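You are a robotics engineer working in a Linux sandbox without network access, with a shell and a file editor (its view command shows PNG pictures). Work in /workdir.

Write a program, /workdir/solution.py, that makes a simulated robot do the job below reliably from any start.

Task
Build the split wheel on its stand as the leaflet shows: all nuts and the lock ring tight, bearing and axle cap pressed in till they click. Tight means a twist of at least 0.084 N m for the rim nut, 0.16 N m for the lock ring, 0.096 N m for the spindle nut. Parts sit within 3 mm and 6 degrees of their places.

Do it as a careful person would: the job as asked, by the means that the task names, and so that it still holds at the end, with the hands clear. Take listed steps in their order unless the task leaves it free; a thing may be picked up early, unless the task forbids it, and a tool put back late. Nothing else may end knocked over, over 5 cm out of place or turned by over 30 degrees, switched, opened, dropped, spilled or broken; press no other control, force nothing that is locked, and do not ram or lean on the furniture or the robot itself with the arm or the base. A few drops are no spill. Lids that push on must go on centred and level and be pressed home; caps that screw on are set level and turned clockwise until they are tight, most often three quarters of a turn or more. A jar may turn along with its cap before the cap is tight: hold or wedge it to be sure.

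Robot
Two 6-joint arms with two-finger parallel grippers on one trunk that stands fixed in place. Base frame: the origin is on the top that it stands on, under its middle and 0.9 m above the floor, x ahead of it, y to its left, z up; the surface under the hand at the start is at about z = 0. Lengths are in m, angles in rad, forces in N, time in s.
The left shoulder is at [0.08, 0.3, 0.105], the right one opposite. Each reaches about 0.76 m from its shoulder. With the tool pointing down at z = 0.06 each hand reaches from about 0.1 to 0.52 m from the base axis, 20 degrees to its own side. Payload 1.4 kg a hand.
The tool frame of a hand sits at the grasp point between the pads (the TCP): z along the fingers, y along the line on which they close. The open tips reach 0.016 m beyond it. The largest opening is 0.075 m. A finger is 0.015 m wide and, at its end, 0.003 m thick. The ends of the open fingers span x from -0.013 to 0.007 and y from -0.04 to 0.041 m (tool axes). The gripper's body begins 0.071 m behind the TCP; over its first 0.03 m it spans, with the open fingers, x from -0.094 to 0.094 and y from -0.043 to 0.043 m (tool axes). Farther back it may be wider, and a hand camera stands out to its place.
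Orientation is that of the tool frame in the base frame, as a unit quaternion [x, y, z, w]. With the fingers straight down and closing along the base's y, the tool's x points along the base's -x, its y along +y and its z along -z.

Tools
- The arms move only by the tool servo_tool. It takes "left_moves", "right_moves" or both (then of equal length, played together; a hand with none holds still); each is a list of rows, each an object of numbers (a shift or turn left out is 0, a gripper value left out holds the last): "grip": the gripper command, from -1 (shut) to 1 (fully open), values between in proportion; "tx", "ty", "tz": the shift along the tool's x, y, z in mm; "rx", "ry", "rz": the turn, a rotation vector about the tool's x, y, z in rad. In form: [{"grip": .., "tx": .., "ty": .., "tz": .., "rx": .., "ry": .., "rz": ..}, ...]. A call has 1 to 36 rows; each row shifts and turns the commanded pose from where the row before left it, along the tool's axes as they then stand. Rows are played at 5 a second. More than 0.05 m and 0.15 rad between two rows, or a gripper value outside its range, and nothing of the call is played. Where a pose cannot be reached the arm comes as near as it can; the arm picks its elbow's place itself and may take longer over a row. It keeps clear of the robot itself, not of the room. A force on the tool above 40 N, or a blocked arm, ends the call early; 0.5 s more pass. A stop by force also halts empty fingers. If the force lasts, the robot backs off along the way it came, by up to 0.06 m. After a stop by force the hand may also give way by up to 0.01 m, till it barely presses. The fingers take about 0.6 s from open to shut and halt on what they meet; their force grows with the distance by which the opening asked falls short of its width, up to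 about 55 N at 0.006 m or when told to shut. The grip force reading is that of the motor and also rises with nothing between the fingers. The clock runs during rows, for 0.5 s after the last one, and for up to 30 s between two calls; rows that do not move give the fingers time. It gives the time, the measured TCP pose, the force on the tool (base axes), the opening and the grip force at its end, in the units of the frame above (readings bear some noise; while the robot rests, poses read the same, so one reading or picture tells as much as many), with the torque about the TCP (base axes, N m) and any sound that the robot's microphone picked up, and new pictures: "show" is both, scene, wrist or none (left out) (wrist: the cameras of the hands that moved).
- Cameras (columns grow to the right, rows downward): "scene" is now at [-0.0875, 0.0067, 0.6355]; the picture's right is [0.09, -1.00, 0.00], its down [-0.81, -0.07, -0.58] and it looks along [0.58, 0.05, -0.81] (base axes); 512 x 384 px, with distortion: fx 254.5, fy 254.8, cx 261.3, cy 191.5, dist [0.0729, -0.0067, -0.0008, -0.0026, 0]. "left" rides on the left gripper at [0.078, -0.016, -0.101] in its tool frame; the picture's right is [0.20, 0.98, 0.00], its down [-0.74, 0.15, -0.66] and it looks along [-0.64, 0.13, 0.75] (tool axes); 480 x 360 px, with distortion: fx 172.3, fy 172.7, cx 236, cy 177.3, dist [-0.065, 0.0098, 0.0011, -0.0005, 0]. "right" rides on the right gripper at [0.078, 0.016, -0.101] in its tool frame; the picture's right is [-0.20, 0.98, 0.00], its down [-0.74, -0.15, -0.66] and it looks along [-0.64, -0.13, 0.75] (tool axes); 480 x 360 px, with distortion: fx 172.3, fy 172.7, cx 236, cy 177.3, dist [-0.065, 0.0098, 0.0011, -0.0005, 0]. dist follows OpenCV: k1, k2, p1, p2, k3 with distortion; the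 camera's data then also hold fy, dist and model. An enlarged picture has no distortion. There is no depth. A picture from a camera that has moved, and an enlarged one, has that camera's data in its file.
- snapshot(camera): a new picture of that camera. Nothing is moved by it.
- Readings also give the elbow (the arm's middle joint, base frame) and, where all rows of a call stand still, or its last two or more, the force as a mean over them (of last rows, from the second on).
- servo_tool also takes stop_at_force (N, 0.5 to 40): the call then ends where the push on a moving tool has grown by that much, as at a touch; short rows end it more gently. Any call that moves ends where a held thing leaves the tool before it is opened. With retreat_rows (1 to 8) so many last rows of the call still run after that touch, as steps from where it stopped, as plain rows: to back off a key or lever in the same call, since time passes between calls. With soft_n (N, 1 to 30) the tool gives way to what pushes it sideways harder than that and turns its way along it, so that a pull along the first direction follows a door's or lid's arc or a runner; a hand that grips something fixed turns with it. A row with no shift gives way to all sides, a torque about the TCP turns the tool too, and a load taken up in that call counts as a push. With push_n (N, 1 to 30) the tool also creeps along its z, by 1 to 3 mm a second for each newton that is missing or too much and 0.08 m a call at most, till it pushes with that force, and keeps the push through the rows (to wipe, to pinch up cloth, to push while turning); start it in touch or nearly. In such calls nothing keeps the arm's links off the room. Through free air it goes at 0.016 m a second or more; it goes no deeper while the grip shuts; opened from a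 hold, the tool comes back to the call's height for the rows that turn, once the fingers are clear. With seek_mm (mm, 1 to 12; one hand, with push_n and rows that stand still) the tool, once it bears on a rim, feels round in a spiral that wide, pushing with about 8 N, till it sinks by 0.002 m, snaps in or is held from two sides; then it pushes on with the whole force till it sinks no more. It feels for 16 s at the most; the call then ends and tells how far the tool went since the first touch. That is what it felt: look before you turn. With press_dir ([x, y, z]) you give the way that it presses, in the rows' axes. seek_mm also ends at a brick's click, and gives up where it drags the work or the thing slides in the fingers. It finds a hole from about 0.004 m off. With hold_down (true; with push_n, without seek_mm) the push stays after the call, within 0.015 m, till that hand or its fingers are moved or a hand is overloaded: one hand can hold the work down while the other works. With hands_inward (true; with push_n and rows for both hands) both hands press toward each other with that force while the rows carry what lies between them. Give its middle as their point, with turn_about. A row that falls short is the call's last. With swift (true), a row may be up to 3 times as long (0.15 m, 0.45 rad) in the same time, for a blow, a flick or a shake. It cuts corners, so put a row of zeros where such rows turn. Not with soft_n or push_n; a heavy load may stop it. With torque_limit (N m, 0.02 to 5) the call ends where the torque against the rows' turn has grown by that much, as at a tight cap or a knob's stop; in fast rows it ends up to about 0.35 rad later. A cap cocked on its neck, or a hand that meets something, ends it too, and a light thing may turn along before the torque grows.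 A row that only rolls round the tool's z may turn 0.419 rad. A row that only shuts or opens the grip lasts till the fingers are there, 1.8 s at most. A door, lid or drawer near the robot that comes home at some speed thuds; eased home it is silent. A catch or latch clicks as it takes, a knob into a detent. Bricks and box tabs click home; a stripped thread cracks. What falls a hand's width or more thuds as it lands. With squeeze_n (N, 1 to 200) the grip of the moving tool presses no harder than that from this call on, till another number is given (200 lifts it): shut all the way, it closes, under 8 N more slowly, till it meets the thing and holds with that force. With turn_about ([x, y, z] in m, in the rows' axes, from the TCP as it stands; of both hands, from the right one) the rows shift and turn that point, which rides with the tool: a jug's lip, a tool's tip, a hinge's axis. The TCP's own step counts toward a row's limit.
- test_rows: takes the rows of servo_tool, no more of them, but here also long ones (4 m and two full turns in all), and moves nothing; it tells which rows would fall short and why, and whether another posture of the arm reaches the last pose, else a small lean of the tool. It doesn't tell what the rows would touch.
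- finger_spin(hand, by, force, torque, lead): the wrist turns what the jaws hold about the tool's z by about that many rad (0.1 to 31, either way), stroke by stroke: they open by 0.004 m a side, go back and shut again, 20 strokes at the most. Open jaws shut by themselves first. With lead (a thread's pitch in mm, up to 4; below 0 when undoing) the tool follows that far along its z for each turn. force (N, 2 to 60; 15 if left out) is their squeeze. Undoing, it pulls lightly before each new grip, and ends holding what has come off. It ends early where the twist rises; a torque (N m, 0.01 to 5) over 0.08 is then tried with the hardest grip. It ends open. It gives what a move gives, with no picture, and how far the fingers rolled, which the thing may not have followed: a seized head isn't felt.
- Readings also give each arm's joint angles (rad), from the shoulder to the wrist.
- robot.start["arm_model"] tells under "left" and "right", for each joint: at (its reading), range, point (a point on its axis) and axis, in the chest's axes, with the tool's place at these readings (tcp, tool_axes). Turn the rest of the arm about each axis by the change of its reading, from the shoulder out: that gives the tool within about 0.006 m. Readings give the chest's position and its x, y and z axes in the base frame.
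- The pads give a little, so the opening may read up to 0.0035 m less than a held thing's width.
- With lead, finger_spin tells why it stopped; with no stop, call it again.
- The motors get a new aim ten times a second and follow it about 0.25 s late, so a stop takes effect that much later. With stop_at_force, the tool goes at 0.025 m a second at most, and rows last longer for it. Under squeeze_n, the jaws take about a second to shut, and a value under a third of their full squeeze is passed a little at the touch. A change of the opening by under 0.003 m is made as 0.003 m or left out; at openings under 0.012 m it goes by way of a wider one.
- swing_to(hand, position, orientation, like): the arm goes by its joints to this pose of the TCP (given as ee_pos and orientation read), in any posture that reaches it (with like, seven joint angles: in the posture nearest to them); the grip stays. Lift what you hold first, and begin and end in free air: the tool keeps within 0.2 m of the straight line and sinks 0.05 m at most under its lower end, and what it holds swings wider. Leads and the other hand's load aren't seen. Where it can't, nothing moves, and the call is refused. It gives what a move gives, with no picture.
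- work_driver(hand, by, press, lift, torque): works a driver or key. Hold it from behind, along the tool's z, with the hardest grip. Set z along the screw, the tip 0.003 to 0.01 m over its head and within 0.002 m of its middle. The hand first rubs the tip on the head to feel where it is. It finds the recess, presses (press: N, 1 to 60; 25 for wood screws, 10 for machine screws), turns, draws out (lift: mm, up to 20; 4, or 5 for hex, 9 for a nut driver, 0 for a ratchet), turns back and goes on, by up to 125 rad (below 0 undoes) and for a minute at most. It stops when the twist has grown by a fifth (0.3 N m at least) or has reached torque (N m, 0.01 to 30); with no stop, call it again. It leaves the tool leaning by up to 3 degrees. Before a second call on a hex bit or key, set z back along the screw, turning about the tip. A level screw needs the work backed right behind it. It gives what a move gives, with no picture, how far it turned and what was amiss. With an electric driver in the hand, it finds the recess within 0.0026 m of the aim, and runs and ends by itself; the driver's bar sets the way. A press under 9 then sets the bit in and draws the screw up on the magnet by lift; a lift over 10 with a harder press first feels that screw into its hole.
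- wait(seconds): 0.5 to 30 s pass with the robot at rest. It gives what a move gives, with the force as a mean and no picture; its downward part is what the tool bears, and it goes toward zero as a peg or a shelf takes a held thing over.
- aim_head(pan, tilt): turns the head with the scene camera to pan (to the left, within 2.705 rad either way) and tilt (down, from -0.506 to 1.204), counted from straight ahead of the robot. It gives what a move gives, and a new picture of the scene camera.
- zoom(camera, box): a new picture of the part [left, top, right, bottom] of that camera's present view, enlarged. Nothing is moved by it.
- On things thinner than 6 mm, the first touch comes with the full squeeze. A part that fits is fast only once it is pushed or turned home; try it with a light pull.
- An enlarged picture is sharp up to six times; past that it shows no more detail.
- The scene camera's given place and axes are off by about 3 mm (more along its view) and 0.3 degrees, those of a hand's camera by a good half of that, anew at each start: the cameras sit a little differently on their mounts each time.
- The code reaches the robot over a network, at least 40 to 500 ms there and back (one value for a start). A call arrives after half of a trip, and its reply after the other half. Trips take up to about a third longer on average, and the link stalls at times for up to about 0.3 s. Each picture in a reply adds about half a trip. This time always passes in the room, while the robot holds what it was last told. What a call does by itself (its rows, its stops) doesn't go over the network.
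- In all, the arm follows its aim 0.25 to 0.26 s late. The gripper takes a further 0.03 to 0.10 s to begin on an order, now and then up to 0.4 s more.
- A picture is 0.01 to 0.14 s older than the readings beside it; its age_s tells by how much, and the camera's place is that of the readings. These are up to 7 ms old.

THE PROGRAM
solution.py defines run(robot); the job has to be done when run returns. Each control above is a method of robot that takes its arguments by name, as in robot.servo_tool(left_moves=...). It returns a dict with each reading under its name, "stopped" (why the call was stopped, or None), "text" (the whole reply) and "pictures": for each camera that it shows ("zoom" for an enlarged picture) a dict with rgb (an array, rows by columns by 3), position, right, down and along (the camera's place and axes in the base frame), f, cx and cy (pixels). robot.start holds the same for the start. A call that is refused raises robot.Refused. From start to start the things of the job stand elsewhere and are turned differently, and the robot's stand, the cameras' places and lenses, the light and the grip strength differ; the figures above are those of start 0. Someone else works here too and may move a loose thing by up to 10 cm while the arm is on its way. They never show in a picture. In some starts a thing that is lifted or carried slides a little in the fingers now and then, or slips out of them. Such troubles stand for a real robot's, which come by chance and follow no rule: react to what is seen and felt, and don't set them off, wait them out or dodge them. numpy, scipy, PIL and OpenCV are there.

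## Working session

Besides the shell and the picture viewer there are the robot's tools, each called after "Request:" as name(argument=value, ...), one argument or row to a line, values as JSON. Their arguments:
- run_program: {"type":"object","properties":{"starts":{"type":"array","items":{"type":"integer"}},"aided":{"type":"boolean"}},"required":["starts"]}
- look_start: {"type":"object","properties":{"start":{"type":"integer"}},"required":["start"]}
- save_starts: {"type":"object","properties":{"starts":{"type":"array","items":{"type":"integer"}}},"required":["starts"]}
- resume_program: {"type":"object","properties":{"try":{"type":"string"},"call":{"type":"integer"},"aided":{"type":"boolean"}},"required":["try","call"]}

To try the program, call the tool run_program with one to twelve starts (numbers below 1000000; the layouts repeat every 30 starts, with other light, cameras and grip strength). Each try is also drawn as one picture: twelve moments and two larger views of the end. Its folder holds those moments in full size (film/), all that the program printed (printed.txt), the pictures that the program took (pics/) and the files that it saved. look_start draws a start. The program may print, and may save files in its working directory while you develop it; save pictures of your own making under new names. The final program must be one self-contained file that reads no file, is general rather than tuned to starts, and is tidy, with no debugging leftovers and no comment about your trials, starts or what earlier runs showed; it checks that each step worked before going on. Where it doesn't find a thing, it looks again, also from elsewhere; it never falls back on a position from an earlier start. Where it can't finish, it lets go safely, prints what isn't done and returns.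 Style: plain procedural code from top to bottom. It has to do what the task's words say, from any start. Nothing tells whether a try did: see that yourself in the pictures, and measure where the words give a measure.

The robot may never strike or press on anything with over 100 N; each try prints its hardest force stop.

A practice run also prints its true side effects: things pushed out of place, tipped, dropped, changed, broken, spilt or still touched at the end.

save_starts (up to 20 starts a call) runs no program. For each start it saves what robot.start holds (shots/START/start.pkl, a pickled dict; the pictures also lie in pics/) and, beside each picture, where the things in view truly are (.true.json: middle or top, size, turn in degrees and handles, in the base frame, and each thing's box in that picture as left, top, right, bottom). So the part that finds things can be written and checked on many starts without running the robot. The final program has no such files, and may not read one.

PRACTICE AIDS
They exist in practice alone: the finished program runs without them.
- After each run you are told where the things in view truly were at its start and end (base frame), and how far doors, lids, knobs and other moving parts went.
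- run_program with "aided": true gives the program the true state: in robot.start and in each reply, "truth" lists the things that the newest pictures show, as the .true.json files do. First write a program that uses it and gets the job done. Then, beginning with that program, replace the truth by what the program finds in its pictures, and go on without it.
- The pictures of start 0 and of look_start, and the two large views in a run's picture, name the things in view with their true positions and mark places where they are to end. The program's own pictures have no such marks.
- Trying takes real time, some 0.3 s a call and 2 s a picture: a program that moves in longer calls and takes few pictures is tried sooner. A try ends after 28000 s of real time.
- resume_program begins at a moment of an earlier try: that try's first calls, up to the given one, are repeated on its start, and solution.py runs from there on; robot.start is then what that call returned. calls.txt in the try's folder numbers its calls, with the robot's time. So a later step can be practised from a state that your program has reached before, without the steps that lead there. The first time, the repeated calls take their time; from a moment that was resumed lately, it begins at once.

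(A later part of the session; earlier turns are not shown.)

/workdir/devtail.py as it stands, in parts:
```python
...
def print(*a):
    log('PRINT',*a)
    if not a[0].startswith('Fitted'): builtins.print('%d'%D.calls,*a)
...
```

```bash
cd /workdir/runs/011_start1; awk '$1>=150 && $1<=215' log.txt | grep -v '^ *[0-9]* *[0-9.]* *HOME_IN' | cut -c1-230 | head -120
```

```text
 150  308.2   > l 13 {'swift': True} F [-0.30 0.90 -1.4] Tq [0.01 0.04 -0.01] w 25.2 gf 0.0 z 94.5 q5,7 [1.1 1.5]  
 150  308.2  =swing left [281.6 132.0 92.4] yaw -135 rim nut 3.145 0.35 0.025 -> None yaw 45.2 lag [0.10 -2.2 -0.10 -0.25 -0.21 0.20] 
 151  308.2   look m=0.85 n=364 dtool [0.23 0.32 -0.10 -0.01 0.02 0.04] | rim nut m=0.92 n=156 d [-0.05 -0.01 0.12 -0.00 -0.03 0.25] TRUTH [279.0 127.0 76.0] t0 y75.0  
 152  311.2    > l 9  F [0.10 -0.70 1.2] Tq [0.02 -0.02 -0.04] w 25.2 gf 0.0 z 96.0 q5,7 [1.1 1.5]  
 152  311.2   =move left [276.5 126.9 92.5] yaw 45 {'run_up': np.True_} -> None miss [-0.55 2.1 0.18 -0.18 0.36 -0.03] lag [-0.41 0.06 0.04] 
 153  311.2   look m=0.85 n=368 dtool [-0.67 -0.37 0.03 0.05 0.03 -0.07] | rim nut m=0.93 n=153 d [0.03 -0.03 0.04 0.00 -0.02 0.48] TRUTH [279.0 127.0 76.0] t0 y75.0  
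 154  314.1    > l 8  F [0.30 -0.40 -1.0] Tq [-0.01 0.01 0.02] w 25.2 gf 0.1 z 94.6 q5,7 [1.1 1.5]  
 154  314.1   =move left [276.6 126.8 92.6] yaw 46 {'run_up': np.True_} -> None miss [0.66 0.27 1.5 0.11 -0.27 -0.12] lag [0.27 0.30 1.6] 
 155  314.1   look m=0.87 n=363 dtool [0.24 -0.04 0.08 0.04 0.00 -0.03] | rim nut m=0.94 n=156 d [-0.01 -0.01 0.02 -0.03 -0.02 -0.06] TRUTH [279.0 127.0 76.0] t0 y75.0  
 156  319.1   > l 14 {'swift': True, 'torque_limit': 0.18, 'squeeze_n': 30} F [-1.3 1.5 0.40] Tq [0.00 -0.05 -0.02] w 12.0 gf 29.0 z 93.8 q5,7 [1.2 -1.7]  
 156  319.1  =swing left [276.6 126.8 92.6] yaw 46 rim nut -3.157 0.35 0 {'torque_limit': 0.18, 'squeeze_n': 30} -> None yaw -134.7 lag [-1.3 -0.76 1.1 -0.40 0.12 -0.16] 
 157  322.4   > l 13 {'swift': True} F [-0.60 1.2 -1.2] Tq [-0.03 -0.03 0.00] w 25.1 gf 0.1 z 93.8 q5,7 [1.1 1.5]  
 157  322.4  =swing left [281.6 131.9 92.0] yaw -135 rim nut 3.139 0.35 0.025 -> None yaw 45.4 lag [0.41 -0.79 1.7 -0.30 -0.09 -0.08] 
 158  322.4   look m=0.86 n=351 dtool [0.68 0.62 0.04 -0.06 -0.02 0.08] | rim nut m=0.95 n=150 d [-0.08 0.01 -0.14 0.06 -0.10 0.51] TRUTH [279.0 127.0 75.0] t0 y-105.0  
 159  325.5    > l 9  F [0.00 -0.20 0.40] Tq [-0.02 -0.01 -0.03] w 25.1 gf 0.0 z 96.5 q5,7 [1.1 1.5]  
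 159  325.5   =move left [276.5 126.8 91.8] yaw 46 {'run_up': np.True_} -> None miss [0.08 1.2 -1.2 -0.06 0.28 0.19] lag [0.50 0.45 0.50] 
 160  325.5   look m=0.86 n=355 dtool [-0.73 -0.43 0.04 0.04 0.02 -0.05] | rim nut m=0.96 n=146 d [0.03 -0.00 0.01 0.02 -0.01 0.11] TRUTH [279.0 127.0 75.0] t0 y-105.0  
 161  328.4    > l 8  F [-0.20 -0.50 0.00] Tq [0.00 0.02 -0.01] w 25.1 gf 0.1 z 96.2 q5,7 [1.1 1.5]  
 161  328.4   =move left [276.5 126.8 91.8] yaw 46 {'run_up': np.True_} -> None miss [-0.45 -0.26 -0.97 -0.18 -0.07 0.30] lag [0.01 0.14 -0.45] 
 162  328.4   look m=0.87 n=357 dtool [0.37 0.18 -0.06 -0.00 -0.02 0.03] | rim nut m=0.98 n=150 d [-0.04 0.02 0.03 -0.00 -0.03 -0.11] TRUTH [279.0 127.0 75.0] t0 y-105.0  
 163  334.9   > l 27 {'swift': False, 'torque_limit': 0.18, 'squeeze_n': 30} F [0.90 0.00 1.0] Tq [0.03 0.00 -0.07] w 12.2 gf 29.4 z 94.8 q5,7 [1.1 -1.3] stopped in row 25 (left hand): the torque grew by the amount asked; the comm
 163  334.9  =swing left [276.5 126.8 91.9] yaw 46 rim nut -3.154 0.14 0 {'torque_limit': 0.18, 'squeeze_n': 30} -> stopped in row 25 (left hand): the torque grew by the amount asked; the commanded pose is now the measured one yaw
 163  334.9  TIGHTEN left rim nut strokes [16.0 45.0 -135.0]
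 164  336.0    > l 2 {'swift': False} F [-1.0 -0.40 0.70] Tq [-0.01 -0.05 0.17] w 12.2 gf 30.3 z 94.1 q5,7 [1.1 -1.4]  
 164  336.0   =swing left [281.0 133.1 91.4] yaw -112 rim nut -0.1047 0.06 -> None yaw -116.4 lag [-0.31 -0.59 0.51 0.15 -0.18 -1.5] 
 165  337.1    > l 2 {'swift': False} F [0.50 -1.6 -0.10] Tq [0.08 0.01 0.27] w 12.5 gf 30.9 z 94.3 q5,7 [1.1 -1.5]  
 165  337.1   =swing left [281.4 132.9 91.4] yaw -118 rim nut -0.1047 0.06 -> None yaw -121.5 lag [-0.40 -1.2 0.12 0.38 -0.39 -2.4] 
 166  338.1    > l 2 {'swift': False} F [-1.9 -0.20 0.20] Tq [0.02 -0.03 0.36] w 12.7 gf 32.2 z 94.0 q5,7 [1.1 -1.6]  
 166  338.1   =swing left [281.7 132.7 91.4] yaw -124 rim nut -0.1047 0.06 -> None yaw -127.6 lag [-0.24 -1.4 0.23 0.19 -0.49 -2.3] 
 167  339.4   > l 3  F [-0.10 -0.10 -0.60] Tq [-0.03 0.00 0.01] w 24.6 gf 0.0 z 93.5 q5,7 [1.2 -1.6]  
 167  339.4  =move left [282.2 133.6 91.2] yaw -128 {'opening': 0.025} -> None miss [-0.12 -0.90 0.44 -0.34 -0.17 -0.21] lag [-0.11 -0.93 0.52] 
 167  339.4  WITHDRAW left
 168  341.3    > l 6  F [0.00 -0.60 -0.50] Tq [-0.02 -0.01 -0.01] w 24.6 gf 0.1 z 115.2 q5,7 [1.2 -1.6]  
 168  341.3   =move left [282.3 134.5 114.7] yaw -127 -> None miss [-1.3 0.27 2.3 -0.01 -0.01 -0.10] lag [-1.4 -0.67 2.9] 
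 169  341.3  look m=0.82 n=467 dtool [-1.1 -0.56 -0.46 0.12 -0.27 -0.13] | rim nut m=1.00 n=120 d [0.09 0.13 -0.70 -0.43 0.24 7.0] TRUTH [279.0 128.0 75.0] t0 y90.0  
 169  341.3 =screw_down  -> None off [-0.01 -0.01 -0.24 0.26 -0.21 179.6] TRUTH [279.0 128.0 75.0] t0 y90.0 
 169  341.3 RESULT rim nut [-0.01 -0.01 -0.24 0.26 -0.21 179.6] TRUTH [279.0 128.0 75.0] t0 y90.0
 169  341.3 JOB w3
 169  341.3 CHECKPOINT rim washer
 169  341.3 =plan_carry rim washer rim washer -> plan left cost 1.4 pitch 0  
 169  341.3 TAKE rim washer plan left cost 1.4 pitch 0
 169  341.3  CALL_UP left
 169  341.3   PARK right
 170  351.5   > l 36  F [0.70 0.00 0.10] Tq [-0.03 0.02 -0.02] w 30.7 gf 0.1 z 83.5 q5,7 [1.1 0.02]  
 171  353.1   > l 5  F [-0.30 0.40 0.30] Tq [-0.01 0.03 -0.05] w 30.7 gf 0.1 z 55.3 q5,7 [1.0 0.02]  
 171  353.1  =travel left [313.8 424.6 53.5] yaw 30 0.031 -> None miss [0.62 -0.19 -1.3 -0.03 0.27 -0.00] lag [0.61 -0.25 -1.4] 
 172  353.1  look m=0.85 n=210 dtool [0.05 0.48 0.21 0.04 -0.05 0.02] | rim washer m=0.95 n=59 d [0.10 -0.06 -0.00 0.00 0.00 0.00] TRUTH [312.0 422.0 19.0] t0 y-90.0  
 173  355.4   > l 6  F [-0.10 0.00 0.20] Tq [-0.02 0.07 -0.04] w 30.7 gf 0.0 z 32.2 q5,7 [0.90 0.02]  
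 173  355.4  =move left [313.9 424.5 31.5] yaw 30 -> None miss [-0.39 -0.51 -0.48 -0.08 0.31 -0.03] lag [0.09 -0.88 -1.9] 
 174  355.4   look m=0.85 n=281 dtool [-0.59 0.24 0.04 -0.04 0.03 0.00] | rim washer m=0.88 n=108 d [0.11 -0.11 0.02 0.00 0.00 0.00] TRUTH [312.0 422.0 19.0] t0 y-90.0  
 175  356.8  > l 1 {'squeeze_n': 200} F [-0.40 0.80 -0.40] Tq [0.05 0.01 -0.01] w 15.7 gf 55.8 z 31.2 q5,7 [0.90 0.02]  
 176  358.8   > l 7  F [-0.20 0.10 -0.50] Tq [-0.02 0.01 0.00] w 15.7 gf 55.8 z 54.9 q5,7 [1.0 0.02]  
 176  358.8  =move left [314.0 424.7 58.1] yaw 30 0.006 -> None miss [0.13 0.09 3.2 0.24 -0.53 0.12] lag [0.78 -0.14 2.0] 
 177  358.8  look m=0.94 n=229 dtool [0.25 0.13 -0.06 -0.02 0.00 0.14] | held m=0.74 n=84 d [-0.14 0.25 -0.72 0.73 -1.2 0.01]  
 177  358.8 DELIVER left rim washer
 177  358.8  =plan_goal left rim washer -> [349.7 58.8 68.0] yaw -90  
 178  368.4   > l 36  F [-1.8 2.0 -1.9] Tq [0.00 -0.07 0.01] w 15.7 gf 55.9 z 157.6 q5,7 [1.5 -0.30]  
 179  370.6   > l 8  F [0.60 -0.80 0.20] Tq [-0.03 -0.04 -0.02] w 15.7 gf 56.6 z 107.4 q5,7 [1.4 -0.31]  
 179  370.6  =travel left [349.7 58.3 102.1] yaw -60 -> None miss [1.1 -1.0 -2.6 0.23 0.33 -0.42] lag [0.65 -1.6 -0.13] 1.1s
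 179  370.6  LINE_UP left rim washer 0.0178 0.0007
 180  370.6   look m=0.86 n=282 dtool [-0.19 -0.99 0.78 -0.08 0.01 -0.02] | held m=0.83 n=84 d [-0.03 -0.02 0.04 -0.26 -0.14 -0.00]  
 181  373.3    > l 7  F [0.50 -0.40 -0.30] Tq [0.02 0.00 0.04] w 15.7 gf 55.7 z 104.2 q5,7 [1.4 -0.30]  
 181  373.3   =move left [349.7 58.3 99.5] yaw -60 {'run_up': np.True_} -> None miss [-0.27 0.51 -2.8 -0.16 0.38 -0.08] lag [0.38 -1.1 -3.0] 
 182  373.3   look m=0.85 n=266 dtool [-0.08 -0.03 0.05 -0.03 0.00 -0.06] | held m=0.80 n=84 d [-0.03 -0.02 0.02 -0.09 -0.03 -0.00]  
 183  376.1    > l 8  F [-2.4 1.6 -0.50] Tq [-0.02 0.01 0.02] w 15.7 gf 56.2 z 100.6 q5,7 [1.4 -0.31]  
 183  376.1   =move left [349.8 58.3 99.5] yaw -60 {'run_up': np.True_} -> None miss [-0.75 -0.82 0.56 -0.21 -0.16 0.08] lag [-0.40 -1.9 -2.4] 
 184  376.1   look m=0.82 n=257 dtool [0.27 -0.09 0.25 -0.05 -0.04 -0.01] | held m=0.80 n=84 d [0.08 0.04 -0.03 -0.02 -0.03 -0.00]  
 185  379.1    > l 9  F [3.0 -1.8 -0.10] Tq [0.01 0.02 0.00] w 15.7 gf 55.9 z 98.9 q5,7 [1.4 -0.31]  
 185  379.1   =move left [349.7 58.2 99.5] yaw -60 {'run_up': np.True_} -> None miss [1.5 2.0 2.1 0.20 -0.15 0.14] lag [1.2 0.19 -0.28] 
 186  379.1   look m=0.86 n=251 dtool [0.11 1.2 -0.66 0.16 0.05 0.12] | held m=0.80 n=85 d [-0.11 -0.06 0.14 0.28 0.17 -0.00]  
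 187  382.1    > l 9  F [0.50 -1.9 0.20] Tq [0.03 0.01 -0.02] w 15.7 gf 55.8 z 99.5 q5,7 [1.3 -0.31]  
 187  382.1   =move left [349.8 58.4 99.4] yaw -60 {'run_up': np.True_} -> None miss [-0.82 -0.50 2.1 -0.18 0.12 0.02] lag [0.36 -0.31 1.9] 
 188  382.1   look m=0.83 n=262 dtool [-0.24 -0.75 0.39 -0.01 0.00 -0.06] | held m=0.83 n=84 d [0.10 0.06 -0.13 -0.31 -0.19 -0.00]  
 188  382.1  =line_up  -> None off [0.71 -0.15 16.0 -0.14 -0.32 -0.00] TRUTH [349.0 57.0 86.0] t1 y-176.0 
 188  382.1  SINK_TO left rim washer 0.0073 0.0037
 189  384.1    > l 4  F [-1.0 -1.0 0.40] Tq [0.06 -0.01 0.00] w 15.7 gf 55.8 z 95.5 q5,7 [1.3 -0.31]  
 189  384.1   =move left [349.7 58.2 89.0] yaw -60 0.005 -> None miss [-0.55 -0.20 -4.7 0.58 -0.07 -0.19] lag [-0.22 -0.67 -2.9] 
 190  384.1   look m=0.80 n=251 dtool [-0.05 -0.04 0.22 -0.07 -0.04 0.05] | held m=0.80 n=84 d [-0.10 -0.06 0.13 -0.00 0.04 0.00]  
 190  384.1   FEEL_ROUND left [-0.39 0.05 -1.5 0.65 -0.07 -0.00] 0.0025
 191  389.3    > l 20  F [-0.60 -0.20 -1.3] Tq [-0.02 -0.01 0.03] w 15.7 gf 56.5 z 90.1 q5,7 [1.3 -0.30]  
 192  389.3   look m=0.79 n=232 dtool [0.47 0.05 0.26 -0.09 -0.05 0.06] | held m=0.80 n=69 d [0.11 0.05 0.03 -0.56 -0.34 0.00]  
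 192  389.3  =sink_to  -> True off [0.02 -0.21 7.4 -0.49 0.12 0.00] TRUTH [349.0 57.0 77.0] t1 y-176.0 
 192  389.3  SINK_TO left rim washer 0.0035 0.004
 193  391.2    > l 3  F [0.80 -1.2 0.90] Tq [0.03 0.01 0.00] w 15.7 gf 55.7 z 88.1 q5,7 [1.3 -0.31]  
 193  391.2   =move left [349.8 58.1 85.1] yaw -59 0.005 -> None miss [-0.64 0.20 -1.9 0.59 -0.19 -0.11] lag [-0.27 -0.25 -0.10] 
 194  391.2   look m=0.74 n=216 dtool [-0.55 0.12 -0.04 -0.03 0.03 -0.09] | held m=0.74 n=69 d [-0.02 -0.01 0.06 0.06 0.05 -0.00]  
 194  391.2  =sink_to  -> True off [0.02 -0.24 5.4 -0.57 0.27 0.00] TRUTH [349.0 57.0 75.0] t1 y-176.0 
 194  391.2  LET_GO left placed [349.7 58.8 68.0] yaw -89
 195  393.4    > l 1  F [0.10 0.40 0.00] Tq [0.00 0.00 0.02] w 23.7 gf 0.1 z 88.1 q5,7 [1.3 -0.31]  
 195  393.4   =move left [349.9 58.0 86.9] yaw -59 {'opening': 0.024} -> None miss [-0.18 -1.5 -0.07 -0.05 -0.10 -0.00] lag [-0.19 -1.5 -0.00] 
 195  393.4   WITHDRAW left
 196  395.4     > l 6  F [-0.20 0.60 0.40] Tq [-0.03 -0.01 0.01] w 23.7 gf 0.0 z 112.3 q5,7 [1.4 -0.31]  
 196  395.4    =move left [350.1 59.5 111.0] yaw -59 -> None miss [0.45 -0.81 -0.10 0.12 0.19 0.02] lag [0.42 -0.80 -0.13] 
 197  395.4 look m=0.79 n=310 dtool [0.43 -0.78 0.08 0.02 -0.01 -0.02] | rim washer m=0.80 n=75 d [-0.16 -0.07 -0.31 -0.14 0.21 0.00] TRUTH [349.0 57.0 69.0] t0 y-176.0  
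 197  395.4 RESULT rim washer [-0.16 -0.07 -0.31 -0.27 0.05 -89.3] TRUTH [349.0 57.0 69.0] t0 y-176.0
 197  395.4 JOB n3
 197  395.4 CHECKPOINT rim nut
 197  395.4 =plan_carry rim nut rim nut -> plan right cost 6.2 pitch 35  
 197  395.4 TAKE rim nut plan right cost 6.2 pitch 35
 197  395.4  CALL_UP right
 197  395.4   PARK left
 198  405.0     > l 34  F [-0.40 -0.10 0.20] Tq [-0.04 -0.01 -0.01] w 74.8 gf 0.0 z 171.1 q5,7 [1.3 -0.07]  
 198  405.0    =travel left [170.0 470.0 170.0] yaw 57 0.075 -> None miss [1.4 -0.08 1.3 0.39 -0.18 -0.28] lag [1.5 -0.11 1.4] 
 199  405.0   =calibrate_mount right -> True  
 199  405.0   LOOK_FROM_AFAR right [314.4 94.2 59.0] 0.5
 200  413.4     > r 35  F [-0.10 -1.1 -0.40] Tq [0.04 -0.01 0.00] w 75.0 gf 0.2 z 154.6 q5,7 [1.4 0.57]  
 200  413.4    =travel right [237.3 63.4 150.4] yaw 30 -> None miss [-1.8 1.4 -4.2 -0.31 -0.20 0.13] lag [-1.8 1.4 -4.2] 
 201  413.4    look m=0.83 n=711 dtool [6.2 -4.1 -4.0 -1.1 1.6 3.0]  
 201  413.4   LOOK_FROM_AFAR right [314.4 94.2 59.0] -0.5
 202  418.3     > r 14  F [-0.20 0.50 -0.10] Tq [-0.02 -0.06 0.04] w 75.0 gf 0.1 z 155.5 q5,7 [1.4 -0.56]  
 202  418.3    =travel right [302.5 12.0 150.4] yaw 90 -> None miss [-1.0 0.36 -0.57 -0.12 -0.28 0.29] lag [-1.0 0.37 -0.57] 
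 203  418.3    look m=0.79 n=842 dtool [-3.3 2.1 0.56 0.09 0.07 -0.09]  
 203  418.3  LOOK_FROM_AFAR right [402.0 -60.1 9.0] 0.7038
 204  424.6    > r 21  F [0.30 -0.10 1.0] Tq [0.03 0.01 0.02] w 75.0 gf 0.1 z 104.4 q5,7 [1.1 0.81]  
 204  424.6   =travel right [319.8 -48.1 100.4] yaw -0 -> None miss [0.53 0.22 0.03 0.02 -0.29 -0.21] lag [0.55 0.22 0.07] 
 205  424.6   look m=0.92 n=330 dtool [-0.08 0.89 0.91 0.11 0.01 -0.14]  
 206  428.1   > r 8  F [0.50 1.4 -0.10] Tq [-0.03 0.01 0.02] w 27.2 gf 0.0 z 58.6 q5,7 [0.52 0.70]  
 206  428.1  =travel right [394.5 -59.9 50.1] yaw -1 0.027 -> None miss [-0.98 -0.51 -3.0 -0.23 -0.12 0.27] lag [-0.98 -0.48 -3.0] 
 207  428.1  look m=0.95 n=268 dtool [-0.82 -0.44 0.99 0.06 0.05 0.01] | rim nut m=0.90 n=91 d [0.12 0.12 -0.07 0.00 0.00 -0.06] TRUTH [402.0 -62.0 14.0] t0 y-90.0  
 208  430.6   > r 7  F [-0.70 0.30 0.30] Tq [0.02 0.02 -0.01] w 27.2 gf 0.0 z 32.0 q5,7 [0.41 0.70]  
```

```bash
cd /workdir/runs/011_start2; n=$(grep -n 'JOB N' log.txt | cut -d: -f1); tail -n +$n log.txt | grep -v 'HOME_IN\|=move\|WITHDRAW' | cut -c1-250 | sed -n '14,75p'
```

```text
 142  286.8  look m=0.87 n=84 dtool [-0.50 0.66 0.60 0.04 -0.00 0.05] | held m=0.98 n=129 d [0.00 -0.00 0.35 0.11 0.02 -0.02]  
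 142  286.8 =plan_goal left spindle nut -> [317.9 92.0 118.0] yaw 105  
 143  294.5  > l 29  F [-0.50 0.40 -0.20] Tq [0.02 0.00 -0.04] w 16.0 gf 60.0 z 160.5 q5,7 [1.4 0.40]  
 143  294.5 =travel left [315.7 92.7 159.0] yaw -15 -> None miss [-0.28 -1.0 -2.0 0.17 -0.05 -0.28] lag [0.79 -0.88 0.01] 
 143  294.5 LINE_UP left spindle nut 0.0215 0.0007
 144  294.5  look m=0.83 n=398 dtool [0.53 0.79 0.29 -0.12 -0.05 0.08] | held m=0.98 n=130 d [-0.01 -0.05 0.01 -0.07 -0.02 -0.09]  
 145  297.7   > l 8  F [0.30 -0.40 -0.80] Tq [0.01 -0.01 0.01] w 16.0 gf 60.2 z 156.0 q5,7 [1.4 0.41]  
 146  297.7  look m=0.82 n=404 dtool [-0.80 -0.90 0.11 -0.01 0.04 -0.09] | held m=0.96 n=130 d [0.02 0.06 -0.00 0.00 -0.03 -0.19]  
 147  300.9   > l 8  F [0.20 -1.1 2.9] Tq [0.00 -0.07 -0.01] w 16.0 gf 60.1 z 154.5 q5,7 [1.4 0.40]  
 148  300.9  look m=0.79 n=401 dtool [0.39 0.37 -0.05 0.09 -0.02 -0.01] | held m=0.97 n=130 d [-0.01 -0.04 0.03 -0.06 -0.00 -0.03]  
 148  300.9 =line_up  -> None off [0.58 0.48 20.3 0.04 0.16 -0.00] TRUTH  
 148  300.9 SINK_TO left spindle nut 0.011 0.0037
 149  303.2   > l 4  F [1.5 -0.50 8.1] Tq [0.01 0.00 -0.01] w 16.0 gf 60.0 z 154.2 q5,7 [1.3 0.41]  
 150  303.2  look m=0.81 n=405 dtool [0.01 0.40 0.16 -0.13 -0.06 0.04] | held m=0.97 n=129 d [-0.00 -0.00 -0.01 -0.00 0.05 0.17]  
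 150  303.2  FEEL_ROUND left [-0.53 -0.37 -1.5 0.66 0.72 0.00] 0.0025
 151  308.7   > l 20  F [-0.30 1.1 5.1] Tq [0.00 0.01 0.01] w 16.0 gf 59.9 z 153.8 q5,7 [1.3 0.41]  
 152  308.7  look m=0.80 n=404 dtool [0.53 0.27 0.32 -0.02 0.04 0.10] | held m=0.97 n=129 d [-0.00 -0.00 0.01 0.01 0.01 -0.04]  
 152  308.7  FEEL_ROUND left [-0.59 -0.23 -1.5 0.78 0.42 0.00] 0.004
 153  314.3   > l 20  F [-0.40 1.7 5.4] Tq [-0.04 0.00 0.02] w 16.0 gf 60.2 z 153.8 q5,7 [1.3 0.41]  
 154  314.3  look m=0.81 n=403 dtool [-0.09 -0.07 0.12 -0.02 -0.06 -0.02] | held m=0.98 n=129 d [0.00 -0.00 0.01 0.00 -0.01 0.06]  
 154  314.3 =sink_to  -> False off [0.59 0.09 20.3 -0.55 -0.40 -0.00] TRUTH  
 155  316.9  > l 5  F [0.20 -0.60 0.00] Tq [-0.02 -0.02 0.00] w 16.0 gf 60.2 z 159.7 q5,7 [1.4 0.41]  
 155  316.9 PRINT Trouble with the spindle nut: dev: on top.
 155  316.9 BACK_OFF left
 156  318.9    > l 5  F [0.50 -0.30 -0.10] Tq [0.03 -0.05 -0.01] w 16.0 gf 60.2 z 175.2 q5,7 [1.4 0.40]  
 156  318.9 =plan_goal left spindle nut -> [317.9 92.0 118.0] yaw 105  
 157  321.1  > l 3  F [1.2 -0.60 0.70] Tq [0.01 0.00 -0.03] w 16.0 gf 60.4 z 158.1 q5,7 [1.4 0.41]  
 157  321.1 =travel left [315.7 92.7 158.9] yaw -15 -> None miss [0.24 0.11 -0.19 -0.08 -0.37 -0.29] lag [0.79 0.29 1.2] 
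 157  321.1 LINE_UP left spindle nut 0.0215 0.0007
 158  321.1  look m=0.80 n=400 dtool [0.26 0.11 -0.39 0.05 0.09 0.02] | held m=0.96 n=130 d [0.00 0.01 -0.01 -0.00 -0.00 0.04]  
 158  321.1 =line_up  -> None off [-0.11 0.06 23.8 0.13 0.46 -0.00] TRUTH  
 158  321.1 SINK_TO left spindle nut 0.011 0.0037
 159  323.7   > l 5  F [1.5 -0.20 1.0] Tq [0.05 0.19 0.00] w 16.0 gf 60.4 z 145.5 q5,7 [1.3 0.41]  
 160  323.7  look m=0.75 n=396 dtool [-0.68 -0.45 -0.37 -0.10 0.01 -0.10] | held m=0.97 n=119 d [-0.01 0.02 -0.05 0.03 0.15 0.14]  
 160  323.7 =sink_to  -> True off [-1.0 0.09 10.8 0.13 0.38 -0.00] TRUTH  
 160  323.7 SINK_TO left spindle nut 0.001 0.012
 161  326.2   > l 4  F [2.2 -1.2 6.6] Tq [0.13 0.11 0.01] w 16.0 gf 60.5 z 145.0 q5,7 [1.3 0.41]  
 162  326.2  look m=0.75 n=399 dtool [-0.23 -0.04 0.31 -0.12 -0.10 0.06] | held m=0.98 n=119 d [-0.05 0.01 0.02 0.16 0.66 -0.01]  
 162  326.2 =sink_to  -> True off [-0.94 0.02 10.8 -0.23 0.40 0.00] TRUTH  
 162  326.2 REST 10.775179301563368
 163  329.6  > l 8 {'swift': False, 'torque_limit': 0.35} F [2.0 -1.1 4.0] Tq [0.05 0.17 0.03] w 16.0 gf 60.4 z 144.6 q5,7 [1.3 -0.59]  
 163  329.6 =swing left [314.7 92.8 144.2] yaw -15 spindle nut -1.047 0.14 {'torque_limit': 0.35} -> None yaw -74.3 lag [1.4 0.75 -0.07 0.32 -0.04 -0.45] 
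 163  329.6 off [-0.92 0.18 10.5 -0.03 0.21 0.00] TRUTH 
 163  329.6 LET_GO left placed [317.9 92.0 128.8] yaw 46
 164  330.7   > l 2  F [0.60 0.70 0.10] Tq [-0.07 -0.01 0.02] w 24.1 gf 0.1 z 143.1 q5,7 [1.3 -0.59]  
 165  332.8    > l 6  F [-1.0 0.00 -1.3] Tq [0.04 0.03 -0.04] w 24.1 gf 0.2 z 166.2 q5,7 [1.4 -0.59]  
 166  332.8 look m=0.85 n=729 dtool [0.66 0.27 -0.13 0.32 0.02 0.10] | spindle nut m=0.92 n=173 d [-0.10 0.31 -0.77 -0.43 -0.20 0.08] TRUTH   
 166  332.8 SCREW_DOWN left spindle nut spindle nut
 166  332.8  =plan_strokes left spindle nut spindle nut -> strokes [0.00 45.0 -135.0]  
 167  341.6   > l 30  F [-1.1 0.40 0.30] Tq [0.00 -0.04 0.01] w 29.0 gf 0.0 z 163.9 q5,7 [1.5 1.4]  
 167  341.6  =travel left [317.8 92.4 163.7] yaw 46 0.029 -> None miss [0.30 0.02 -0.57 1.7 1.7 -0.17] lag [-0.14 0.37 -0.53] 
 168  341.6   look m=0.78 n=640 dtool [0.75 0.24 -0.20 0.19 -0.14 0.04] | spindle nut m=0.92 n=173 d [-0.01 -0.38 -0.39 0.33 0.05 -0.16] TRUTH   
 169  344.2    > l 5  F [-0.10 -0.30 -0.10] Tq [0.00 0.02 0.01] w 29.0 gf 0.0 z 148.8 q5,7 [1.5 1.4]  
 170  344.2   look m=0.79 n=636 dtool [-0.07 -0.21 0.11 -0.00 -0.02 0.07] | spindle nut m=0.95 n=188 d [-0.04 -0.17 0.16 0.02 -0.00 0.01] TRUTH   
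 171  348.7   > l 14 {'swift': True, 'torque_limit': 0.21, 'squeeze_n': 30} F [0.50 -0.60 0.70] Tq [0.02 -0.11 0.02] w 16.4 gf 30.2 z 145.8 q5,7 [1.5 -1.6]  
 171  348.7  =swing left [317.7 91.8 147.3] yaw 46 spindle nut -3.153 0.35 0 {'torque_limit': 0.21, 'squeeze_n': 30} -> None yaw -134.6 lag [-0.29 -0.29 0.19 0.16 -0.10 -0.55] 
 172  352.4   > l 13 {'swift': True} F [-0.60 -1.1 0.80] Tq [0.03 -0.01 -0.02] w 29.4 gf 0.0 z 144.4 q5,7 [1.5 1.3]  
 172  352.4  =swing left [317.7 91.8 146.6] yaw -135 spindle nut 3.141 0.35 0.029 -> None yaw 45.0 lag [0.61 1.4 1.9 0.09 -0.36 0.12] 
 173  352.4   look m=0.80 n=645 dtool [-0.70 -0.89 -0.15 -0.00 -0.10 -0.25] | spindle nut m=0.96 n=200 d [-0.05 -0.15 0.01 -0.02 0.02 -0.34] TRUTH   
 174  355.8    > l 9  F [-0.20 -0.50 0.70] Tq [0.02 0.03 0.04] w 29.4 gf 0.1 z 147.5 q5,7 [1.5 1.4]  
 175  355.8   look m=0.78 n=646 dtool [-0.14 -0.23 -0.23 -0.03 0.00 0.03] | spindle nut m=0.96 n=197 d [-0.04 0.01 0.07 0.07 0.12 0.46] TRUTH   
 176  360.1   > l 13 {'swift': True, 'torque_limit': 0.21, 'squeeze_n': 30} F [1.5 -1.6 1.3] Tq [0.01 -0.01 0.04] w 16.1 gf 28.1 z 146.7 q5,7 [1.5 -1.6]  
```

```bash
cd /workdir/runs/011_start2; awk '$1>=176' log.txt | grep -v 'HOME_IN\|=move\|WITHDRAW\|=swing' | cut -c1-200 | sed -e 's/dtool \[[^]]*\]//' | head -70; python3 - <<'E'
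import json
T=json.load(open('/workdir/shots/2/pics/000_scene.true.json')) if 0 else None
import glob
f=glob.glob('/workdir/shots/2/**/*scene*.true.json',recursive=True)+glob.glob('/workdir/shots/2/*.true.json')
T=json.load(open(f[0]));T=T['things'] if isinstance(T,dict) else T
print([t['name'] for t in T])
E
```

```text
 176  360.1   > l 13 {'swift': True, 'torque_limit': 0.21, 'squeeze_n': 30} F [1.5 -1.6 1.3] Tq [0.01 -0.01 0.04] w 16.1 gf 28.1 z 146.7 q5,7 [1.5 -1.6]  
 177  363.6   > l 13 {'swift': True} F [-0.10 0.40 -0.80] Tq [-0.04 0.02 -0.01] w 29.1 gf 0.0 z 147.8 q5,7 [1.5 1.4]  
 178  363.6   look m=0.80 n=649  | spindle nut m=0.93 n=188 d [-0.01 -0.02 -0.08 0.03 0.11 0.16] TRUTH   
 179  366.7    > l 8  F [0.80 -0.30 0.20] Tq [0.03 0.02 0.01] w 29.1 gf 0.0 z 145.8 q5,7 [1.5 1.4]  
 180  366.7   look m=0.78 n=633  | spindle nut m=0.92 n=200 d [-0.07 0.03 -0.02 0.04 0.07 -0.23] TRUTH   
 181  369.9    > l 8  F [0.70 0.30 0.10] Tq [-0.01 0.02 0.04] w 29.1 gf 0.0 z 146.0 q5,7 [1.5 1.4]  
 182  369.9   look m=0.77 n=646  | spindle nut m=0.91 n=197 d [0.01 -0.15 0.10 -0.08 -0.05 -0.43] TRUTH   
 183  374.4   > l 13 {'swift': True, 'torque_limit': 0.21, 'squeeze_n': 30} F [3.2 -1.6 1.8] Tq [0.09 0.14 -0.01] w 16.0 gf 28.1 z 145.9 q5,7 [1.5 -1.6]  
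 184  377.9   > l 13 {'swift': True} F [-0.60 0.80 -0.30] Tq [0.01 -0.03 0.01] w 29.0 gf 0.0 z 145.6 q5,7 [1.5 1.3]  
 185  377.9   look m=0.79 n=632  | spindle nut m=0.96 n=186 d [-0.05 0.02 -0.02 -0.05 0.05 0.52] TRUTH   
 186  382.1   > l 13 {'swift': True, 'torque_limit': 0.21, 'squeeze_n': 30} F [-1.2 0.00 0.20] Tq [0.01 0.08 0.09] w 16.1 gf 28.0 z 144.9 q5,7 [1.4 -1.6]  
 187  385.7   > l 14 {'swift': True} F [1.7 -1.2 0.40] Tq [-0.01 0.00 0.00] w 29.1 gf 0.0 z 144.5 q5,7 [1.5 1.4]  
 188  385.7   look m=0.79 n=623  | spindle nut m=0.94 n=180 d [-0.01 -0.01 -0.19 -0.01 0.01 -0.43] TRUTH   
 189  390.1   > l 14 {'swift': True, 'torque_limit': 0.21, 'squeeze_n': 30} F [0.70 -1.6 0.80] Tq [-0.03 -0.04 0.04] w 16.1 gf 28.3 z 143.8 q5,7 [1.5 -1.6]  
 190  393.5   > l 13 {'swift': True} F [1.4 -1.6 1.1] Tq [0.02 -0.01 -0.02] w 29.1 gf 0.1 z 143.7 q5,7 [1.5 1.3]  
 191  393.5   look m=0.75 n=617  | spindle nut m=0.94 n=180 d [-0.02 -0.00 -0.07 -0.05 0.01 0.41] TRUTH   
 192  398.1   > l 14 {'swift': True, 'torque_limit': 0.21, 'squeeze_n': 30} F [0.40 0.20 -0.40] Tq [-0.01 0.01 0.01] w 16.3 gf 28.5 z 142.8 q5,7 [1.4 -1.6]  
 193  401.7   > l 14 {'swift': True} F [0.30 -0.50 -0.30] Tq [-0.01 -0.02 -0.02] w 29.3 gf 0.0 z 142.8 q5,7 [1.5 1.4]  
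 194  401.7   look m=0.81 n=622  | spindle nut m=0.97 n=180 d [0.02 -0.00 -0.16 -0.02 0.01 -0.55] TRUTH   
 195  406.0   > l 13 {'swift': True, 'torque_limit': 0.21, 'squeeze_n': 30} F [1.0 -1.4 1.5] Tq [0.02 0.09 0.01] w 16.3 gf 28.8 z 141.8 q5,7 [1.4 -1.6]  
 196  409.4   > l 13 {'swift': True} F [-0.80 0.50 -0.30] Tq [0.02 0.00 -0.02] w 29.3 gf 0.1 z 141.5 q5,7 [1.5 1.3]  
 197  409.4   look m=0.78 n=618  | spindle nut m=0.94 n=182 d [-0.01 -0.02 -0.02 -0.02 0.00 0.49] TRUTH   
 198  413.9   > l 13 {'swift': True, 'torque_limit': 0.21, 'squeeze_n': 30} F [-1.3 1.0 -1.0] Tq [-0.08 -0.10 0.05] w 16.3 gf 27.7 z 141.4 q5,7 [1.4 -1.6]  
 199  417.5   > l 14 {'swift': True} F [1.9 -0.80 0.60] Tq [-0.02 0.00 -0.03] w 29.3 gf 0.1 z 140.6 q5,7 [1.5 1.4]  
 200  417.5   look m=0.78 n=607  | spindle nut m=0.91 n=178 d [0.00 0.02 -0.18 -0.04 -0.01 -0.92] TRUTH   
 201  420.7    > l 8  F [1.8 -1.2 0.00] Tq [0.04 0.03 0.01] w 29.3 gf 0.1 z 142.7 q5,7 [1.5 1.4]  
 202  420.7   look m=0.78 n=608  | spindle nut m=0.91 n=177 d [0.02 0.00 -0.05 -0.03 0.02 0.22] TRUTH   
 203  425.1   > l 13 {'swift': True, 'torque_limit': 0.21, 'squeeze_n': 30} F [1.8 -1.8 1.3] Tq [0.12 0.14 0.01] w 16.3 gf 28.1 z 141.8 q5,7 [1.4 -1.6]  
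 204  428.5   > l 13 {'swift': True} F [-0.90 0.20 -0.50] Tq [-0.07 -0.03 -0.02] w 29.1 gf 0.1 z 141.4 q5,7 [1.4 1.3]  
 205  428.5   look m=0.79 n=601  | spindle nut m=0.92 n=175 d [-0.02 -0.04 -0.08 0.01 -0.07 -0.23] TRUTH   
 206  431.7    > l 8  F [0.30 -0.90 0.10] Tq [0.02 0.00 0.02] w 29.1 gf 0.1 z 141.2 q5,7 [1.4 1.4]  
 207  431.7   look m=0.77 n=594  | spindle nut m=0.91 n=173 d [-0.05 0.03 0.05 -0.02 0.03 0.34] TRUTH   
 208  436.1   > l 13 {'swift': True, 'torque_limit': 0.21, 'squeeze_n': 30} F [-0.10 -0.60 0.60] Tq [-0.04 0.08 0.03] w 16.1 gf 26.6 z 140.6 q5,7 [1.4 -1.6]  
 209  439.5   > l 13 {'swift': True} F [-1.8 1.0 -1.6] Tq [-0.05 -0.03 -0.04] w 29.1 gf 0.1 z 141.8 q5,7 [1.5 1.4]  
 210  439.5   look m=0.79 n=594  | spindle nut m=0.94 n=159 d [0.06 -0.01 -0.14 0.03 -0.06 -1.1] TRUTH   
 211  443.9   > l 13 {'swift': True, 'torque_limit': 0.21, 'squeeze_n': 30} F [0.30 -1.0 0.50] Tq [-0.05 -0.08 0.04] w 16.1 gf 28.1 z 140.6 q5,7 [1.4 -1.6]  
 212  447.3   > l 13 {'swift': True} F [-1.5 0.80 -1.6] Tq [-0.02 -0.03 -0.01] w 29.1 gf 0.1 z 139.8 q5,7 [1.4 1.3]  
 213  447.3   look m=0.76 n=583  | spindle nut m=0.90 n=164 d [0.00 0.09 -0.17 0.02 0.01 1.1] TRUTH   
 214  452.3   > l 14 {'swift': True, 'torque_limit': 0.21, 'squeeze_n': 30} F [-0.10 -0.40 0.30] Tq [-0.07 0.01 -0.03] w 16.3 gf 26.0 z 139.4 q5,7 [1.4 -1.6]  
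 215  455.9   > l 14 {'swift': True} F [0.80 -1.0 0.10] Tq [-0.01 0.03 -0.05] w 29.3 gf 0.1 z 139.0 q5,7 [1.4 1.4]  
 216  455.9   look m=0.66 n=592  | spindle nut m=0.91 n=163 d [-0.11 -0.10 0.36 0.03 -0.07 -2.4] TRUTH   
 217  458.8   > l 13 {'swift': True, 'torque_limit': 0.21, 'squeeze_n': 30} F [2.4 -1.6 1.3] Tq [-0.01 -0.01 0.03] w 16.4 gf 22.4 z 140.7 q5,7 [1.4 1.3] stopped in row 6 (left hand): the torque grew b
 217  458.8  TIGHTEN left spindle nut strokes [0.00 45.0 -135.0]
 218  459.9    > l 2 {'swift': False} F [-0.60 0.80 0.00] Tq [0.03 0.04 0.40] w 16.6 gf 31.7 z 140.6 q5,7 [1.4 1.2]  
 219  461.3   > l 3  F [-0.20 0.60 0.50] Tq [0.03 0.04 -0.01] w 28.7 gf 0.0 z 140.2 q5,7 [1.4 1.2]  
 220  463.4    > l 6  F [-0.60 -0.30 0.00] Tq [-0.01 0.01 0.00] w 28.7 gf 0.0 z 161.9 q5,7 [1.5 1.2]  
 221  463.4  look m=0.71 n=625  | spindle nut m=0.93 n=131 d [-0.09 0.04 0.26 -0.05 -0.05 8.5] TRUTH   
 221  463.4 PRINT Trouble with the spindle nut: it binds before it is home.
 221  463.4 BACK_OFF left
 222  465.5  > l 1  F [-0.60 -0.80 -0.50] Tq [-0.01 0.01 -0.05] w 36.7 gf 0.1 z 163.9 q5,7 [1.5 1.2]  
 223  467.4    > l 5  F [0.40 -0.60 0.60] Tq [0.01 -0.01 0.02] w 36.7 gf 0.1 z 177.9 q5,7 [1.5 1.2]  
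 224  467.4 look m=0.71 n=617  | spindle nut m=0.95 n=124 d [-0.00 0.11 -0.05 -0.10 -0.17 0.12] TRUTH   
 224  467.4 SCREW_DOWN left spindle nut spindle nut
 224  467.4  =plan_strokes left spindle nut spindle nut -> strokes [0.00 45.0 -135.0]  
 225  470.6   > l 4  F [-1.7 0.90 -1.2] Tq [0.00 -0.01 0.00] w 28.9 gf 0.1 z 156.7 q5,7 [1.5 1.3]  
 225  470.6  =travel left [317.3 91.6 155.6] yaw 45 0.029 -> None miss [1.1 0.70 -1.1 0.71 0.27 0.98] lag [1.0 0.73 -1.1] 
 226  470.6   look m=0.67 n=633  | spindle nut m=0.85 n=144 d [0.03 -0.10 -0.10 0.04 0.03 -0.41] TRUTH   
 227  473.2    > l 5  F [2.4 -0.90 1.1] Tq [0.02 0.02 -0.02] w 28.9 gf 0.1 z 138.5 q5,7 [1.4 1.3]  
 228  473.2   look m=0.68 n=565  | spindle nut m=0.91 n=166 d [-0.19 -0.18 0.12 0.05 0.00 -0.43] TRUTH   
 229  476.5    > l 9  F [1.8 -1.2 0.50] Tq [0.01 0.01 0.02] w 28.9 gf 0.0 z 138.8 q5,7 [1.4 1.3]  
 230  476.5   look m=0.70 n=571  | spindle nut m=0.90 n=162 d [0.16 0.07 -0.12 0.01 0.14 0.63] TRUTH   
 231  481.2   > l 13 {'swift': True, 'torque_limit': 0.21, 'squeeze_n': 30} F [2.2 0.10 0.30] Tq [0.04 0.07 0.11] w 16.1 gf 28.4 z 137.2 q5,7 [1.4 -1.6]  
 232  484.7   > l 13 {'swift': True} F [-0.80 -0.70 1.0] Tq [-0.01 -0.02 -0.03] w 29.1 gf 0.1 z 137.3 q5,7 [1.4 1.4]  
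 233  484.7   look m=0.70 n=581  | spindle nut m=0.92 n=166 d [0.09 0.04 0.58 0.03 0.06 -2.0] TRUTH   
 234  488.1    > l 9  F [1.0 -0.30 0.60] Tq [0.03 -0.01 0.04] w 29.1 gf 0.1 z 141.1 q5,7 [1.4 1.3]  
 235  488.1   look m=0.72 n=573  | spindle nut m=0.92 n=156 d [-0.01 0.03 -0.00 0.01 0.01 -0.02] TRUTH   
 236  491.3    > l 8  F [-0.40 -0.60 0.50] Tq [0.00 0.02 -0.01] w 29.1 gf 0.0 z 139.7 q5,7 [1.4 1.3]  
 237  491.3   look m=0.72 n=580  | spindle nut m=0.93 n=163 d [-0.02 0.03 -0.03 -0.03 -0.03 0.01] TRUTH   
 238  494.6   > l 13 {'swift': True, 'torque_limit': 0.21, 'squeeze_n': 30} F [-1.1 -1.1 -0.20] Tq [-0.03 -0.02 0.02] w 16.4 gf 22.3 z 139.7 q5,7 [1.4 1.3] stopped in row 6 (left hand): the torque gre
 238  494.6  TIGHTEN left spindle nut strokes [0.00 45.0 -135.0]
['solid tyre', 'outer rim', 'rim washer', 'rim washer', 'rim washer', 'rim washer', 'disc spacer', 'brake rotor', 'spacer tube', 'axle spacer', 'wide washer', 'rim nut', 'rim nut', 'rim nut', 'lock ring', 'hub bearing']
```

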